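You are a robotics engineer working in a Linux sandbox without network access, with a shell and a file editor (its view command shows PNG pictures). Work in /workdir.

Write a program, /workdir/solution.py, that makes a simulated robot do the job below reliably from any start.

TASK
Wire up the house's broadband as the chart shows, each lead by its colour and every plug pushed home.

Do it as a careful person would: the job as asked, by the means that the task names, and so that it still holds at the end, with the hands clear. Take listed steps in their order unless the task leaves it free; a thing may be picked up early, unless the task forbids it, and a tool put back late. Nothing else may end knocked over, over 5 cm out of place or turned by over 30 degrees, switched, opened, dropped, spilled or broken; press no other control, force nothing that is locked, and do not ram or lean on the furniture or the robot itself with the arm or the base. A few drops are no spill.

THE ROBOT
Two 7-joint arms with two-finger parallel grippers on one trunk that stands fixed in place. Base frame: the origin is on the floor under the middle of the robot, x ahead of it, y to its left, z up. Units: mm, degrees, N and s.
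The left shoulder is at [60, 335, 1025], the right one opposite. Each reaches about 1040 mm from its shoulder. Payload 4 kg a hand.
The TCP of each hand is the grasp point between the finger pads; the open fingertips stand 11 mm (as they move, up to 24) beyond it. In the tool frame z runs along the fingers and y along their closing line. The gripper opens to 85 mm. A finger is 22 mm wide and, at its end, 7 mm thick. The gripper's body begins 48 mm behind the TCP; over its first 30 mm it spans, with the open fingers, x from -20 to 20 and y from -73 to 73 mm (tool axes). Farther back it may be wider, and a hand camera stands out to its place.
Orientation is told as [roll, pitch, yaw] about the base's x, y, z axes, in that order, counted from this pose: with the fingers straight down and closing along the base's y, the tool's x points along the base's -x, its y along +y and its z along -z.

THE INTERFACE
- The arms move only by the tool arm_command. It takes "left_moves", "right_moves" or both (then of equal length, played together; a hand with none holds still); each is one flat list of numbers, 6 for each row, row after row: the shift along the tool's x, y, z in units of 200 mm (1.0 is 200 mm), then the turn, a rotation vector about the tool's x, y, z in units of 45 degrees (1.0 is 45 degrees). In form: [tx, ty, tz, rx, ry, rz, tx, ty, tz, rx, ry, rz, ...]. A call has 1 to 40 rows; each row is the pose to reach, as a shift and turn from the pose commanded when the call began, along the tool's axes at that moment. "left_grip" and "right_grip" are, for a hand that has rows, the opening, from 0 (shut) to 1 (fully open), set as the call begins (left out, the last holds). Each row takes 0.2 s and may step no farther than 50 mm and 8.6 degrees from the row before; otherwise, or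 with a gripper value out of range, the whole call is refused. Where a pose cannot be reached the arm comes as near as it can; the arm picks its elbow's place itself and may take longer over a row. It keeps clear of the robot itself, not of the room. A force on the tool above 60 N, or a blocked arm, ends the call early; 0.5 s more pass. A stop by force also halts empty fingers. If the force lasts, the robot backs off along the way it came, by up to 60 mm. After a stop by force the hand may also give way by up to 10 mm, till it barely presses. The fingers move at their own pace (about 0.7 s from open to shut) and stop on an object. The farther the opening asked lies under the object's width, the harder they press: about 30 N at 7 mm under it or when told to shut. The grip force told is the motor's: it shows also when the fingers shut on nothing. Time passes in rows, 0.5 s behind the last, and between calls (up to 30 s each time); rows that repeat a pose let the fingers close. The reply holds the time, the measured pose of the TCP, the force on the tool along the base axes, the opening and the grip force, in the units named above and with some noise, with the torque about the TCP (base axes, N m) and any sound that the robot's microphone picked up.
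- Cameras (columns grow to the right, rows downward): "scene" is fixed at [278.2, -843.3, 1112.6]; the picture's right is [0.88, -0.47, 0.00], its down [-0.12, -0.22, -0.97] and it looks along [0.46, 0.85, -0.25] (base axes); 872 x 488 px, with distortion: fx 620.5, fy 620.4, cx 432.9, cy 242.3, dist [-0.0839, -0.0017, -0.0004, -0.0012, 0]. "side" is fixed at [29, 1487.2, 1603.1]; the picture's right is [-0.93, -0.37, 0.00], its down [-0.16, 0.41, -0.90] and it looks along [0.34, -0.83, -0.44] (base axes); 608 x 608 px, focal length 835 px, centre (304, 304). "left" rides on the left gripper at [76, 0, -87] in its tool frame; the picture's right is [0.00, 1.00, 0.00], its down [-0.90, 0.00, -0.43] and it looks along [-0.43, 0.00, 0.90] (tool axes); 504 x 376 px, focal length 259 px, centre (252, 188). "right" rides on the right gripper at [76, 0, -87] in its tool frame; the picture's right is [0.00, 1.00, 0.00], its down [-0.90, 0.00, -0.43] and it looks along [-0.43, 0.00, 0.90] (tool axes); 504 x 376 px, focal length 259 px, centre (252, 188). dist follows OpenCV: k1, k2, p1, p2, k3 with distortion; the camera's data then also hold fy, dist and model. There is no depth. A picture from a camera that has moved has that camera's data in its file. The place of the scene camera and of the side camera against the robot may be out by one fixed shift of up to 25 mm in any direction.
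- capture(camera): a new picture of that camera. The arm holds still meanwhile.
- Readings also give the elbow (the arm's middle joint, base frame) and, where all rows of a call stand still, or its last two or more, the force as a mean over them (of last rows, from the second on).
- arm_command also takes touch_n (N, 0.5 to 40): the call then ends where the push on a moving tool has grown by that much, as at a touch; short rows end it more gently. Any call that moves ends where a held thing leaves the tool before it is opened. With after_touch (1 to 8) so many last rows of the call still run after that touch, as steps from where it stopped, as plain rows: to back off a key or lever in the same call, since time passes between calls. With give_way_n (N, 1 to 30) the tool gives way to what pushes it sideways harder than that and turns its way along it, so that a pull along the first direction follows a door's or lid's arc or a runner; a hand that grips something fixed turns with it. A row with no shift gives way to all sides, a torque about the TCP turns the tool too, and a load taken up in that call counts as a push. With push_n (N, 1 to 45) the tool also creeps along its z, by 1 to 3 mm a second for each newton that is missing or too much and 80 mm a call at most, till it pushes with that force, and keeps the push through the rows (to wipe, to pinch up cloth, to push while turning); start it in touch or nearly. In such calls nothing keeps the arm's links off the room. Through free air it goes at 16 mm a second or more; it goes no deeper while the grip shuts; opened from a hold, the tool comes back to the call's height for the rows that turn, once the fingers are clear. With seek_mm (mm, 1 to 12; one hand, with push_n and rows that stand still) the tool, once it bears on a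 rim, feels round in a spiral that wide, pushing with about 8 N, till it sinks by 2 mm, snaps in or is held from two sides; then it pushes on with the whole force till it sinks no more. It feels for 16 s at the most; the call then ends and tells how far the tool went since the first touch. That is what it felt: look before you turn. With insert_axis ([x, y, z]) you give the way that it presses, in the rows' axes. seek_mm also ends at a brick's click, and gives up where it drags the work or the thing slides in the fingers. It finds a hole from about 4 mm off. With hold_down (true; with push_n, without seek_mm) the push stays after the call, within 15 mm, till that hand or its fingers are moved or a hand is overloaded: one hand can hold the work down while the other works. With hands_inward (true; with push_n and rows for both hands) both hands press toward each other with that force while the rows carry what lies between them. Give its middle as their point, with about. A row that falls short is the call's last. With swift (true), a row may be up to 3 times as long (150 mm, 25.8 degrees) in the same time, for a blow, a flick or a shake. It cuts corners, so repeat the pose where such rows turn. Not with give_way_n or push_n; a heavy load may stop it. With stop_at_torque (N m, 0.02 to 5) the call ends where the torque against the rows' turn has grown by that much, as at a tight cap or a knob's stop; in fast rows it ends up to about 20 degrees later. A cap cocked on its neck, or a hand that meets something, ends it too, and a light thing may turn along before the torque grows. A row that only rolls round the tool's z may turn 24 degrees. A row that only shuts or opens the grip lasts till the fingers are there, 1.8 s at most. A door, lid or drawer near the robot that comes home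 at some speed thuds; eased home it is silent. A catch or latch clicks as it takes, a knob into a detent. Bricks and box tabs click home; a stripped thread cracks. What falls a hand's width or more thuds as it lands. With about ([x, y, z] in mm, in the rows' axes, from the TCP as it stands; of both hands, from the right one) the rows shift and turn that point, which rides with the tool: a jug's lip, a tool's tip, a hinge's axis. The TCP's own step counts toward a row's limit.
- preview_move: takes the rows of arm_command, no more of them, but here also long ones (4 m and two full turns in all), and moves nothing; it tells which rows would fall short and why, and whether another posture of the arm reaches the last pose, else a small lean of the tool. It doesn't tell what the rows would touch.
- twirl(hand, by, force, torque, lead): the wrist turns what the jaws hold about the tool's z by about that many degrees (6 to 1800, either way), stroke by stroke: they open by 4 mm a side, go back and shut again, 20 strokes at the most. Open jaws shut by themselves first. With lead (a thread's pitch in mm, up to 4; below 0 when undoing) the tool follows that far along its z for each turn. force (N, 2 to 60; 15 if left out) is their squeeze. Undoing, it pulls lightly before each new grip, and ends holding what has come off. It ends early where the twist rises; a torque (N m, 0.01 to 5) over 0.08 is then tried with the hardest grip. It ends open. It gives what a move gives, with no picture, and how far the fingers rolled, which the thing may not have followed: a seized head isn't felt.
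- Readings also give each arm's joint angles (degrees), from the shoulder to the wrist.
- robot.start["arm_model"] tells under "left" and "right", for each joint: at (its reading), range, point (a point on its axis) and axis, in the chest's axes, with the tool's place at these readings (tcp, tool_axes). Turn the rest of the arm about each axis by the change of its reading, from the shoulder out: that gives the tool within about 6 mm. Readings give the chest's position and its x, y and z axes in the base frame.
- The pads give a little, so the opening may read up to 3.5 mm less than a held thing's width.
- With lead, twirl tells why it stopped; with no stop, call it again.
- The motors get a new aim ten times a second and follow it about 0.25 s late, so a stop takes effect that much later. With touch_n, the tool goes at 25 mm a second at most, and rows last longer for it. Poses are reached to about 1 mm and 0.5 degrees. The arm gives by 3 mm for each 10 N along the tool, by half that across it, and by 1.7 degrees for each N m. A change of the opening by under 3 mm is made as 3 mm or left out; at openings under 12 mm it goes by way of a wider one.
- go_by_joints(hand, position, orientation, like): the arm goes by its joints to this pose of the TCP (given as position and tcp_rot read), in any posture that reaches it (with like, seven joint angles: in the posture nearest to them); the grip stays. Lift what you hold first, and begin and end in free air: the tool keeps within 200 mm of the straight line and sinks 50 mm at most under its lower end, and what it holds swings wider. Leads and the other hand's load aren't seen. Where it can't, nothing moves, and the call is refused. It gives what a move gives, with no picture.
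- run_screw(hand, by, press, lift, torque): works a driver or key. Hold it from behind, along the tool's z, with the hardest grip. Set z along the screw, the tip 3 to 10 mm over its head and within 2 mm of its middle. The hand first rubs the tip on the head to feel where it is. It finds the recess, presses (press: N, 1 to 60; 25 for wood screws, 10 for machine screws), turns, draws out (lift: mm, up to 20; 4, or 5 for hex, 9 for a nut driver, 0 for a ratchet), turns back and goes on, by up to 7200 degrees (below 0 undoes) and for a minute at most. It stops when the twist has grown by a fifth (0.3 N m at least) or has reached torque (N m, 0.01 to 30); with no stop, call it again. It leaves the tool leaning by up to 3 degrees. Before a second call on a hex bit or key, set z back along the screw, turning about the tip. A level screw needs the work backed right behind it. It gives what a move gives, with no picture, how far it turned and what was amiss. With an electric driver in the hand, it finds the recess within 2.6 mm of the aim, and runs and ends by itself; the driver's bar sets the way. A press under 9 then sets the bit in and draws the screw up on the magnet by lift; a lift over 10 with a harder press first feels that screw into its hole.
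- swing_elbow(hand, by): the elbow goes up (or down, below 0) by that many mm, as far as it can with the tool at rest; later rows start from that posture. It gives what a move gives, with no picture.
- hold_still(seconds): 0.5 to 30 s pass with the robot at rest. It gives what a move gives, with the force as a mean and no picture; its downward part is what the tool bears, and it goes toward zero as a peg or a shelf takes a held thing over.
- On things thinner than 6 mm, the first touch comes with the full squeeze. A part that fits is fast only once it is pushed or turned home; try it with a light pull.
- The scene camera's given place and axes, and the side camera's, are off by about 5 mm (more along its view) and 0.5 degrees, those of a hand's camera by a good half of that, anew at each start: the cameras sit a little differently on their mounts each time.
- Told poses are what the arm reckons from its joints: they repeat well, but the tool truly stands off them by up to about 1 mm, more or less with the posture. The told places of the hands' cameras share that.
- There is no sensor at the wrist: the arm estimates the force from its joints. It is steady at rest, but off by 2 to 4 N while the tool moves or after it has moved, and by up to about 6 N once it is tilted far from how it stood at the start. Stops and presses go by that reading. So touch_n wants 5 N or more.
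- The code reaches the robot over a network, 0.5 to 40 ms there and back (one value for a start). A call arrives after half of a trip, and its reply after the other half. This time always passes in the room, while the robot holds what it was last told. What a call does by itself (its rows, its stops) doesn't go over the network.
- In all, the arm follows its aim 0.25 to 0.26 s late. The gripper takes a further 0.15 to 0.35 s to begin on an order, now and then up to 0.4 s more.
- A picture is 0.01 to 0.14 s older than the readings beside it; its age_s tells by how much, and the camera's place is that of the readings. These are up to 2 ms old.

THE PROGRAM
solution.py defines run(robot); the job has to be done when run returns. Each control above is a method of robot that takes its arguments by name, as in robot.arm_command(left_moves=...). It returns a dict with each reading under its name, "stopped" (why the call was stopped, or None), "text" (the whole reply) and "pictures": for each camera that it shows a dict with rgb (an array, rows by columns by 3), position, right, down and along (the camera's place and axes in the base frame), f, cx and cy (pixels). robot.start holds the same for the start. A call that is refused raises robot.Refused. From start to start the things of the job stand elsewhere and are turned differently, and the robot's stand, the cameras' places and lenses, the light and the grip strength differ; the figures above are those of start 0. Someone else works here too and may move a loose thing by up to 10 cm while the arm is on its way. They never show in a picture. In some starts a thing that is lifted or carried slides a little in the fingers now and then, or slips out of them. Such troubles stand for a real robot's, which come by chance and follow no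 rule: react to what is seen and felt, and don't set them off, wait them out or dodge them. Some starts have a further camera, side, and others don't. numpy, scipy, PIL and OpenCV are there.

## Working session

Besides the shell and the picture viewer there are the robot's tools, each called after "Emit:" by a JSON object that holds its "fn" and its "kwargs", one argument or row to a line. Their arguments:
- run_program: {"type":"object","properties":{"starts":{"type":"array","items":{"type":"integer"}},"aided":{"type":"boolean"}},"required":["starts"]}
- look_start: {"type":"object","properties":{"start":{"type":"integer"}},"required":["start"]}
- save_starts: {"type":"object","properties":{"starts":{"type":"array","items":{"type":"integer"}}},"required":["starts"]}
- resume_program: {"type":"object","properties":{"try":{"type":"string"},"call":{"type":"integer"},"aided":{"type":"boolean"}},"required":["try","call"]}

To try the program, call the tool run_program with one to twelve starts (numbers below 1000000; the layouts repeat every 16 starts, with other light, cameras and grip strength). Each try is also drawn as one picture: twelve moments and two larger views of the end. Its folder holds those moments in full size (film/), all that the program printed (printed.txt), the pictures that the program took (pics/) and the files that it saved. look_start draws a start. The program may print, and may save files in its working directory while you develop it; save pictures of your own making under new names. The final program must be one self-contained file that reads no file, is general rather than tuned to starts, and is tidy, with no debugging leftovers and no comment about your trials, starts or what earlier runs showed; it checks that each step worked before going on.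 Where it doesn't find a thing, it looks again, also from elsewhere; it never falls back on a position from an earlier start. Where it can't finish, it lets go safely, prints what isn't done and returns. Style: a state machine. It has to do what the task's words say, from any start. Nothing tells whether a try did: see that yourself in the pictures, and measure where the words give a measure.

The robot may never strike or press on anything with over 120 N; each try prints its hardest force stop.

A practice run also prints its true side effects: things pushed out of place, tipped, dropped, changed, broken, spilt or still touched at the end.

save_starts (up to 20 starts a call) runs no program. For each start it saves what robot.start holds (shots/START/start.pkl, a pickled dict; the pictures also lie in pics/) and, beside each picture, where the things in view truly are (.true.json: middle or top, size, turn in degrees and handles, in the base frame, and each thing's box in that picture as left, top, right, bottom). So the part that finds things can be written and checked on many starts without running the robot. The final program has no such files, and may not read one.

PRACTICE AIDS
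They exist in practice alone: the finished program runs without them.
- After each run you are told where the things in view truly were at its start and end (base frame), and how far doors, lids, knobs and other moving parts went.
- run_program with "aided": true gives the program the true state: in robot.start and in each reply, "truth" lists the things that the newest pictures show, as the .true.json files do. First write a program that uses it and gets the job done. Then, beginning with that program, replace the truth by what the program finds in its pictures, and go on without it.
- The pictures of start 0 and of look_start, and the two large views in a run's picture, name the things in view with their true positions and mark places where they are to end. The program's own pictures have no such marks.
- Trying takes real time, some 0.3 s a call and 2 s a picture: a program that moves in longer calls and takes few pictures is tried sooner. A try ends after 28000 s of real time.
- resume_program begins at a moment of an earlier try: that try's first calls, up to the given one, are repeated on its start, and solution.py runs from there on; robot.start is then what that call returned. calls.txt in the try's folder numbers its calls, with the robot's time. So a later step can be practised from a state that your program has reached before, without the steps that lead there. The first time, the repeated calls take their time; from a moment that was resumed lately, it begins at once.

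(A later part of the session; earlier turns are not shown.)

Emit:
{"fn": "run_program", "kwargs": {
  "starts": [5008,5009,5010,5011,5013,5014,5015,5017,5018,5019,5020,5021]
}}

```text
start 5008: the program ran to its end; ended at 458 s after 313 calls; force stops 0; side effects: none; picture: runs/017_start5008/film.png
truly, at the start (base frame, mm): yellow lead middle [571.0, 457.0, 760.0]; yellow plug middle [680.0, 505.0, 748.0], turned -157.0 degrees; yellow plug middle [694.0, 447.0, 749.0], turned -5.0 degrees; black lead middle [643.0, 387.0, 743.0]; black plug middle [765.0, 380.0, 746.0], turned -106.0 degrees; black plug middle [747.0, 325.0, 746.0], turned -107.0 degrees; blue lead middle [729.0, -376.0, 743.0]; blue plug middle [853.0, -372.0, 746.0], turned -102.0 degrees; blue plug middle [841.0, -429.0, 746.0], turned -102.0 degrees; green lead middle [513.0, -255.0, 742.0]; green plug middle [633.0, -226.0, 746.0], turned -90.0 degrees; green plug middle [633.0, -284.0, 746.0], turned -90.0 degrees
truly, at the end (base frame, mm): yellow lead middle [558.0, 123.0, 767.0]; yellow plug middle [667.0, 226.0, 788.0], turned -90.0 degrees; yellow plug middle [666.0, 23.0, 788.0], turned -90.0 degrees; black lead middle [550.0, 108.0, 761.0]; black plug middle [665.0, 145.0, 788.0], turned -90.0 degrees; black plug middle [665.0, 73.0, 788.0], turned -90.0 degrees; blue lead middle [557.0, -126.0, 767.0]; blue plug middle [666.0, -27.0, 788.0], turned -90.0 degrees; blue plug middle [666.0, -224.0, 788.0], turned -90.0 degrees; green lead middle [550.0, -114.0, 761.0]; green plug middle [666.0, -77.0, 788.0], turned -90.0 degrees; green plug middle [666.0, -152.0, 788.0], turned -90.0 degrees
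green: LAN 2 to DOWNSTAIRS
blue: LAN 1 to UPSTAIRS
yellow: LINE to WAN
black: POWER 12 V to ROUTER 12 V
all plugs are home

start 5009: the program ran to its end; ended at 512 s after 335 calls; force stops 0; side effects: none; picture: runs/017_start5009/film.png
truly, at the start (base frame, mm): yellow lead middle [565.0, 484.0, 743.0]; yellow plug middle [687.0, 459.0, 746.0], turned -115.0 degrees; yellow plug middle [662.0, 406.0, 746.0], turned -115.0 degrees; black lead middle [677.0, 444.0, 749.0]; black plug middle [798.0, 447.0, 746.0], turned -103.0 degrees; black plug middle [785.0, 391.0, 746.0], turned -103.0 degrees; blue lead middle [733.0, -482.0, 743.0]; blue plug middle [821.0, -395.0, 746.0], turned -59.0 degrees; blue plug middle [852.0, -445.0, 746.0], turned -59.0 degrees; green lead middle [681.0, -355.0, 743.0]; green plug middle [779.0, -279.0, 746.0], turned -66.0 degrees; green plug middle [803.0, -332.0, 746.0], turned -66.0 degrees
truly, at the end (base frame, mm): yellow lead middle [557.0, 175.0, 773.0]; yellow plug middle [666.0, 73.0, 788.0], turned 90.0 degrees; yellow plug middle [666.0, 276.0, 788.0], turned 90.0 degrees; black lead middle [550.0, 163.0, 763.0]; black plug middle [665.0, 195.0, 788.0], turned -91.0 degrees; black plug middle [665.0, 123.0, 788.0], turned -90.0 degrees; blue lead middle [557.0, -76.0, 767.0]; blue plug middle [666.0, 23.0, 788.0], turned -90.0 degrees; blue plug middle [666.0, -174.0, 788.0], turned -90.0 degrees; green lead middle [550.0, -66.0, 761.0]; green plug middle [666.0, -27.0, 788.0], turned -90.0 degrees; green plug middle [666.0, -102.0, 788.0], turned -90.0 degrees
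green: LAN 2 to DOWNSTAIRS
blue: LAN 1 to UPSTAIRS
yellow: LINE to WAN
black: POWER 12 V to ROUTER 12 V
all plugs are home

start 5010: the program ran to its end; ended at 419 s after 290 calls; force stops 0; side effects: none; picture: runs/017_start5010/film.png
truly, at the start (base frame, mm): yellow lead middle [606.0, 356.0, 743.0]; yellow plug middle [715.0, 417.0, 746.0], turned -74.0 degrees; yellow plug middle [731.0, 361.0, 746.0], turned -74.0 degrees; black lead middle [661.0, 206.0, 743.0]; black plug middle [747.0, 294.0, 746.0], turned -58.0 degrees; black plug middle [778.0, 245.0, 746.0], turned -58.0 degrees; blue lead middle [742.0, -617.0, 743.0]; blue plug middle [826.0, -525.0, 746.0], turned -56.0 degrees; blue plug middle [858.0, -574.0, 746.0], turned -56.0 degrees; green lead middle [593.0, -478.0, 743.0]; green plug middle [712.0, -443.0, 746.0], turned -87.0 degrees; green plug middle [714.0, -501.0, 746.0], turned -88.0 degrees
truly, at the end (base frame, mm): yellow lead middle [558.0, 23.0, 767.0]; yellow plug middle [667.0, 126.0, 788.0], turned -90.0 degrees; yellow plug middle [666.0, -77.0, 788.0], turned -90.0 degrees; black lead middle [550.0, 8.0, 761.0]; black plug middle [665.0, 45.0, 788.0], turned -90.0 degrees; black plug middle [665.0, -27.0, 788.0], turned -90.0 degrees; blue lead middle [557.0, -226.0, 767.0]; blue plug middle [666.0, -127.0, 788.0], turned -90.0 degrees; blue plug middle [666.0, -324.0, 788.0], turned -90.0 degrees; green lead middle [550.0, -214.0, 761.0]; green plug middle [666.0, -177.0, 788.0], turned -90.0 degrees; green plug middle [666.0, -252.0, 788.0], turned -90.0 degrees
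green: LAN 2 to DOWNSTAIRS
blue: LAN 1 to UPSTAIRS
yellow: LINE to WAN
black: POWER 12 V to ROUTER 12 V
all plugs are home

start 5011: the program ran to its end; ended at 584 s after 426 calls; force stops 0; side effects: none; picture: runs/017_start5011/film.png
truly, at the start (base frame, mm): yellow lead middle [747.0, 454.0, 743.0]; yellow plug middle [871.0, 443.0, 746.0], turned -109.0 degrees; yellow plug middle [852.0, 388.0, 746.0], turned -109.0 degrees; black lead middle [629.0, 364.0, 743.0]; black plug middle [751.0, 374.0, 746.0], turned -99.0 degrees; black plug middle [742.0, 317.0, 746.0], turned -99.0 degrees; blue lead middle [734.0, -404.0, 743.0]; blue plug middle [847.0, -345.0, 746.0], turned -99.0 degrees; blue plug middle [838.0, -402.0, 746.0], turned -99.0 degrees; green lead middle [566.0, -363.0, 743.0]; green plug middle [685.0, -329.0, 746.0], turned -87.0 degrees; green plug middle [688.0, -387.0, 746.0], turned -87.0 degrees
truly, at the end (base frame, mm): yellow lead middle [558.0, 124.0, 767.0]; yellow plug middle [666.0, 226.0, 788.0], turned -90.0 degrees; yellow plug middle [666.0, 23.0, 788.0], turned -90.0 degrees; black lead middle [550.0, 108.0, 761.0]; black plug middle [665.0, 145.0, 788.0], turned -90.0 degrees; black plug middle [665.0, 73.0, 788.0], turned -89.0 degrees; blue lead middle [561.0, -141.0, 768.0]; blue plug middle [666.0, -27.0, 788.0], turned -90.0 degrees; blue plug middle [666.0, -224.0, 788.0], turned -90.0 degrees; green lead middle [550.0, -115.0, 761.0]; green plug middle [666.0, -77.0, 788.0], turned -90.0 degrees; green plug middle [666.0, -152.0, 788.0], turned -90.0 degrees
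green: LAN 2 to DOWNSTAIRS
blue: LAN 1 to UPSTAIRS
yellow: LINE to WAN
black: POWER 12 V to ROUTER 12 V
insert (black): the plug doesn't snap home
insert (black): the plug doesn't snap home
insert (black): the plug doesn't snap home
insert (black): the plug doesn't snap home
all plugs are home

start 5013: the program ran to its end; ended at 496 s after 330 calls; force stops 0; side effects: none; picture: runs/017_start5013/film.png
truly, at the start (base frame, mm): yellow lead middle [750.0, 396.0, 743.0]; yellow plug middle [831.0, 490.0, 746.0], turned -54.0 degrees; yellow plug middle [865.0, 443.0, 746.0], turned -54.0 degrees; black lead middle [609.0, 375.0, 744.0]; black plug middle [731.0, 381.0, 747.0], turned -101.0 degrees; black plug middle [721.0, 325.0, 746.0], turned -101.0 degrees; blue lead middle [739.0, -490.0, 743.0]; blue plug middle [859.0, -458.0, 746.0], turned -88.0 degrees; blue plug middle [861.0, -516.0, 746.0], turned -88.0 degrees; green lead middle [586.0, -364.0, 743.0]; green plug middle [699.0, -312.0, 746.0], turned -79.0 degrees; green plug middle [710.0, -369.0, 746.0], turned -79.0 degrees
truly, at the end (base frame, mm): yellow lead middle [558.0, 124.0, 767.0]; yellow plug middle [667.0, 226.0, 788.0], turned -90.0 degrees; yellow plug middle [666.0, 23.0, 788.0], turned -90.0 degrees; black lead middle [550.0, 107.0, 761.0]; black plug middle [665.0, 145.0, 788.0], turned -90.0 degrees; black plug middle [665.0, 73.0, 788.0], turned -90.0 degrees; blue lead middle [557.0, -126.0, 767.0]; blue plug middle [666.0, -27.0, 788.0], turned -90.0 degrees; blue plug middle [666.0, -224.0, 788.0], turned -90.0 degrees; green lead middle [550.0, -114.0, 761.0]; green plug middle [666.0, -77.0, 788.0], turned -90.0 degrees; green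 plug middle [666.0, -152.0, 788.0], turned -90.0 degrees
green: LAN 2 to DOWNSTAIRS
blue: LAN 1 to UPSTAIRS
yellow: LINE to WAN
black: POWER 12 V to ROUTER 12 V
all plugs are home

start 5014: the program ran to its end; ended at 458 s after 317 calls; force stops 0; side effects: none; picture: runs/017_start5014/film.png
truly, at the start (base frame, mm): yellow lead middle [795.0, 222.0, 783.0]; yellow plug middle [864.0, 309.0, 746.0], turned -56.0 degrees; yellow plug middle [897.0, 261.0, 746.0], turned -56.0 degrees; black lead middle [570.0, 372.0, 743.0]; black plug middle [684.0, 325.0, 746.0], turned -126.0 degrees; black plug middle [649.0, 278.0, 746.0], turned -126.0 degrees; blue lead middle [754.0, -445.0, 743.0]; blue plug middle [863.0, -384.0, 746.0], turned -74.0 degrees; blue plug middle [878.0, -440.0, 746.0], turned -74.0 degrees; green lead middle [611.0, -417.0, 744.0]; green plug middle [730.0, -380.0, 746.0], turned -86.0 degrees; green plug middle [733.0, -437.0, 747.0], turned -87.0 degrees
truly, at the end (base frame, mm): yellow lead middle [556.0, 70.0, 797.0]; yellow plug middle [667.0, 175.0, 788.0], turned -90.0 degrees; yellow plug middle [666.0, -27.0, 788.0], turned -90.0 degrees; black lead middle [550.0, 57.0, 761.0]; black plug middle [665.0, 95.0, 788.0], turned -90.0 degrees; black plug middle [665.0, 22.0, 788.0], turned -89.0 degrees; blue lead middle [557.0, -176.0, 767.0]; blue plug middle [666.0, -77.0, 788.0], turned -90.0 degrees; blue plug middle [666.0, -274.0, 788.0], turned -90.0 degrees; green lead middle [550.0, -164.0, 761.0]; green plug middle [666.0, -127.0, 788.0], turned -90.0 degrees; green plug middle [666.0, -202.0, 788.0], turned -90.0 degrees
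green: LAN 2 to DOWNSTAIRS
blue: LAN 1 to UPSTAIRS
yellow: LINE to WAN
black: POWER 12 V to ROUTER 12 V
all plugs are home

start 5015: the program ran to its end; ended at 495 s after 365 calls; force stops 0; side effects: none; picture: runs/017_start5015/film.png
truly, at the start (base frame, mm): yellow lead middle [760.0, 317.0, 743.0]; yellow plug middle [857.0, 382.0, 746.0], turned -58.0 degrees; yellow plug middle [888.0, 333.0, 746.0], turned -58.0 degrees; black lead middle [522.0, 306.0, 742.0]; black plug middle [626.0, 370.0, 746.0], turned -73.0 degrees; black plug middle [643.0, 315.0, 746.0], turned -73.0 degrees; blue lead middle [761.0, -404.0, 743.0]; blue plug middle [841.0, -304.0, 746.0], turned -62.0 degrees; blue plug middle [868.0, -356.0, 746.0], turned -62.0 degrees; green lead middle [567.0, -382.0, 743.0]; green plug middle [685.0, -343.0, 746.0], turned -85.0 degrees; green plug middle [690.0, -401.0, 746.0], turned -85.0 degrees
truly, at the end (base frame, mm): yellow lead middle [559.0, 132.0, 767.0]; yellow plug middle [667.0, 226.0, 788.0], turned -90.0 degrees; yellow plug middle [666.0, 23.0, 788.0], turned -90.0 degrees; black lead middle [550.0, 107.0, 761.0]; black plug middle [665.0, 145.0, 788.0], turned -90.0 degrees; black plug middle [665.0, 73.0, 788.0], turned -90.0 degrees; blue lead middle [558.0, -134.0, 767.0]; blue plug middle [666.0, -27.0, 788.0], turned -90.0 degrees; blue plug middle [666.0, -224.0, 788.0], turned -90.0 degrees; green lead middle [550.0, -115.0, 761.0]; green plug middle [666.0, -77.0, 788.0], turned -90.0 degrees; green plug middle [666.0, -152.0, 788.0], turned -90.0 degrees
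green: LAN 2 to DOWNSTAIRS
blue: LAN 1 to UPSTAIRS
yellow: LINE to WAN
black: POWER 12 V to ROUTER 12 V
insert (yellow): the plug doesn't enter its socket
all plugs are home

start 5017: the program ran to its end; ended at 435 s after 302 calls; force stops 0; side effects: none; picture: runs/017_start5017/film.png
truly, at the start (base frame, mm): yellow lead middle [566.0, 513.0, 744.0]; yellow plug middle [691.0, 517.0, 746.0], turned -101.0 degrees; yellow plug middle [679.0, 473.0, 747.0], turned -92.0 degrees; black lead middle [635.0, 422.0, 746.0]; black plug middle [747.0, 372.0, 746.0], turned -125.0 degrees; black plug middle [714.0, 330.0, 746.0], turned -127.0 degrees; blue lead middle [568.0, -463.0, 743.0]; blue plug middle [692.0, -450.0, 746.0], turned -98.0 degrees; blue plug middle [684.0, -507.0, 746.0], turned -98.0 degrees; green lead middle [680.0, -381.0, 743.0]; green plug middle [802.0, -359.0, 746.0], turned -94.0 degrees; green plug middle [799.0, -417.0, 746.0], turned -94.0 degrees
truly, at the end (base frame, mm): yellow lead middle [558.0, 123.0, 766.0]; yellow plug middle [667.0, 226.0, 788.0], turned -90.0 degrees; yellow plug middle [666.0, 23.0, 788.0], turned -90.0 degrees; black lead middle [550.0, 113.0, 762.0]; black plug middle [665.0, 145.0, 788.0], turned -90.0 degrees; black plug middle [665.0, 73.0, 788.0], turned -90.0 degrees; blue lead middle [557.0, -126.0, 767.0]; blue plug middle [666.0, -27.0, 788.0], turned -90.0 degrees; blue plug middle [666.0, -224.0, 788.0], turned -90.0 degrees; green lead middle [550.0, -114.0, 761.0]; green plug middle [666.0, -77.0, 788.0], turned -90.0 degrees; green plug middle [666.0, -152.0, 788.0], turned -90.0 degrees
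green: LAN 2 to DOWNSTAIRS
blue: LAN 1 to UPSTAIRS
yellow: LINE to WAN
black: POWER 12 V to ROUTER 12 V
all plugs are home

start 5018: the program ran to its end; ended at 544 s after 357 calls; force stops 0; side effects: none; picture: runs/017_start5018/film.png
truly, at the start (base frame, mm): yellow lead middle [555.0, 425.0, 743.0]; yellow plug middle [630.0, 524.0, 746.0], turned -51.0 degrees; yellow plug middle [667.0, 479.0, 746.0], turned -51.0 degrees; black lead middle [668.0, 365.0, 743.0]; black plug middle [779.0, 417.0, 746.0], turned -79.0 degrees; black plug middle [790.0, 360.0, 746.0], turned -79.0 degrees; blue lead middle [517.0, -319.0, 742.0]; blue plug middle [640.0, -302.0, 746.0], turned -96.0 degrees; blue plug middle [634.0, -360.0, 746.0], turned -96.0 degrees; green lead middle [756.0, -251.0, 753.0]; green plug middle [882.0, -250.0, 746.0], turned -114.0 degrees; green plug middle [858.0, -303.0, 746.0], turned -114.0 degrees
truly, at the end (base frame, mm): yellow lead middle [559.0, 174.0, 765.0]; yellow plug middle [667.0, 276.0, 788.0], turned -90.0 degrees; yellow plug middle [666.0, 73.0, 788.0], turned -90.0 degrees; black lead middle [549.0, 158.0, 764.0]; black plug middle [665.0, 195.0, 788.0], turned -90.0 degrees; black plug middle [665.0, 123.0, 788.0], turned -90.0 degrees; blue lead middle [558.0, -76.0, 765.0]; blue plug middle [666.0, 23.0, 788.0], turned -90.0 degrees; blue plug middle [666.0, -174.0, 788.0], turned -90.0 degrees; green lead middle [550.0, -80.0, 775.0]; green plug middle [666.0, -27.0, 788.0], turned -90.0 degrees; green plug middle [666.0, -102.0, 788.0], turned -90.0 degrees
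green: LAN 2 to DOWNSTAIRS
blue: LAN 1 to UPSTAIRS
yellow: LINE to WAN
black: POWER 12 V to ROUTER 12 V
all plugs are home

start 5019: the program ran to its end; ended at 427 s after 301 calls; force stops 0; side effects: none; picture: runs/017_start5019/film.png
truly, at the start (base frame, mm): yellow lead middle [645.0, 341.0, 743.0]; yellow plug middle [751.0, 405.0, 746.0], turned -72.0 degrees; yellow plug middle [769.0, 350.0, 746.0], turned -72.0 degrees; black lead middle [724.0, 300.0, 743.0]; black plug middle [849.0, 311.0, 746.0], turned -125.0 degrees; black plug middle [816.0, 263.0, 746.0], turned -125.0 degrees; blue lead middle [779.0, -523.0, 743.0]; blue plug middle [881.0, -447.0, 746.0], turned -74.0 degrees; blue plug middle [897.0, -502.0, 746.0], turned -74.0 degrees; green lead middle [605.0, -442.0, 743.0]; green plug middle [729.0, -439.0, 746.0], turned -102.0 degrees; green plug middle [717.0, -496.0, 746.0], turned -102.0 degrees
truly, at the end (base frame, mm): yellow lead middle [558.0, 23.0, 766.0]; yellow plug middle [666.0, 125.0, 788.0], turned -89.0 degrees; yellow plug middle [666.0, -77.0, 788.0], turned -90.0 degrees; black lead middle [567.0, -38.0, 766.0]; black plug middle [665.0, 45.0, 788.0], turned -90.0 degrees; black plug middle [665.0, -27.0, 788.0], turned -90.0 degrees; blue lead middle [558.0, -232.0, 767.0]; blue plug middle [666.0, -127.0, 788.0], turned -90.0 degrees; blue plug middle [666.0, -324.0, 788.0], turned -90.0 degrees; green lead middle [550.0, -214.0, 761.0]; green plug middle [666.0, -177.0, 788.0], turned -90.0 degrees; green plug middle [666.0, -252.0, 788.0], turned -90.0 degrees
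green: LAN 2 to DOWNSTAIRS
blue: LAN 1 to UPSTAIRS
yellow: LINE to WAN
black: POWER 12 V to ROUTER 12 V
all plugs are home

start 5020: the program ran to its end; ended at 453 s after 311 calls; force stops 0; side effects: none; picture: runs/017_start5020/film.png
truly, at the start (base frame, mm): yellow lead middle [653.0, 454.0, 743.0]; yellow plug middle [774.0, 480.0, 746.0], turned -91.0 degrees; yellow plug middle [773.0, 422.0, 746.0], turned -91.0 degrees; black lead middle [537.0, 319.0, 743.0]; black plug middle [649.0, 269.0, 746.0], turned -128.0 degrees; black plug middle [614.0, 223.0, 746.0], turned -128.0 degrees; blue lead middle [798.0, -453.0, 743.0]; blue plug middle [880.0, -359.0, 746.0], turned -55.0 degrees; blue plug middle [913.0, -407.0, 746.0], turned -55.0 degrees; green lead middle [586.0, -328.0, 743.0]; green plug middle [705.0, -365.0, 746.0], turned -121.0 degrees; green plug middle [675.0, -414.0, 746.0], turned -121.0 degrees
truly, at the end (base frame, mm): yellow lead middle [558.0, 74.0, 767.0]; yellow plug middle [666.0, 176.0, 788.0], turned -90.0 degrees; yellow plug middle [666.0, -27.0, 788.0], turned -90.0 degrees; black lead middle [550.0, 58.0, 761.0]; black plug middle [665.0, 95.0, 788.0], turned -90.0 degrees; black plug middle [665.0, 23.0, 788.0], turned -90.0 degrees; blue lead middle [557.0, -176.0, 767.0]; blue plug middle [666.0, -77.0, 788.0], turned -90.0 degrees; blue plug middle [666.0, -274.0, 788.0], turned -90.0 degrees; green lead middle [550.0, -164.0, 761.0]; green plug middle [666.0, -127.0, 788.0], turned -90.0 degrees; green plug middle [666.0, -202.0, 788.0], turned -90.0 degrees
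green: LAN 2 to DOWNSTAIRS
blue: LAN 1 to UPSTAIRS
yellow: LINE to WAN
black: POWER 12 V to ROUTER 12 V
all plugs are home

start 5021: the program ran to its end; ended at 518 s after 347 calls; force stops 0; side effects: none; picture: runs/017_start5021/film.png
truly, at the start (base frame, mm): yellow lead middle [748.0, 602.0, 743.0]; yellow plug middle [865.0, 561.0, 746.0], turned -123.0 degrees; yellow plug middle [834.0, 512.0, 746.0], turned -123.0 degrees; black lead middle [621.0, 381.0, 743.0]; black plug middle [734.0, 428.0, 746.0], turned -81.0 degrees; black plug middle [743.0, 370.0, 746.0], turned -81.0 degrees; blue lead middle [650.0, -414.0, 743.0]; blue plug middle [774.0, -424.0, 746.0], turned -108.0 degrees; blue plug middle [755.0, -479.0, 746.0], turned -108.0 degrees; green lead middle [734.0, -257.0, 743.0]; green plug middle [862.0, -258.0, 746.0], turned -123.0 degrees; green plug middle [831.0, -307.0, 746.0], turned -123.0 degrees
truly, at the end (base frame, mm): yellow lead middle [558.0, 174.0, 766.0]; yellow plug middle [666.0, 276.0, 788.0], turned -90.0 degrees; yellow plug middle [666.0, 73.0, 788.0], turned -90.0 degrees; black lead middle [550.0, 157.0, 761.0]; black plug middle [665.0, 195.0, 788.0], turned -90.0 degrees; black plug middle [665.0, 123.0, 788.0], turned -90.0 degrees; blue lead middle [557.0, -76.0, 767.0]; blue plug middle [666.0, 23.0, 788.0], turned -90.0 degrees; blue plug middle [666.0, -174.0, 788.0], turned -90.0 degrees; green lead middle [556.0, -94.0, 764.0]; green plug middle [666.0, -27.0, 788.0], turned -90.0 degrees; green plug middle [666.0, -102.0, 788.0], turned -90.0 degrees
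green: LAN 2 to DOWNSTAIRS
blue: LAN 1 to UPSTAIRS
yellow: LINE to WAN
black: POWER 12 V to ROUTER 12 V
carry (black): the plug has slid in the fingers
solution.py:918: RuntimeWarning: overflow encountered in multiply
  room = cv2.distanceTransform((~taken).astype(np.uint8), cv2.DIST_L2, 5) * pitch
all plugs are home
```

```bash
cd /workdir && ls && wc -l solution.py src/*.py
```

```text
__pycache__
ba0.py
build.sh
final_017.py
kin.py
lg.sh
lh.sh
lib0.py
mont.py
pics
pics_at.py
runs
seg.sh
shots
sol.py
solution.py
src
src_008
src_009
src_010
src_011
src_013
src_014
src_016
src_017
start0
sub.py
sv.py
t_bias.py
t_board.py
t_col.py
t_cross.py
t_dim.py
t_drag.py
t_flat.py
t_force.py
t_held.py
t_held2.py
t_hp.py
t_hp2.py
t_ins.py
t_map.py
t_mask.py
t_names.py
t_plan.py
t_plug.py
t_seat.py
t_seat2.py
t_shape.py
t_side.py
t_two.py
t_under.py
t_w.py
tu.py
view
vis.py
  1506 solution.py
    71 src/dev.py
    26 src/exp1.py
    27 src/exp2.py
    89 src/p1_base.py
   120 src/p2_board.py
   311 src/p3_plugs.py
   235 src/p4_hand.py
   173 src/p5_grasp.py
   583 src/p6_job.py
    19 src/resume.py
  3160 total
```

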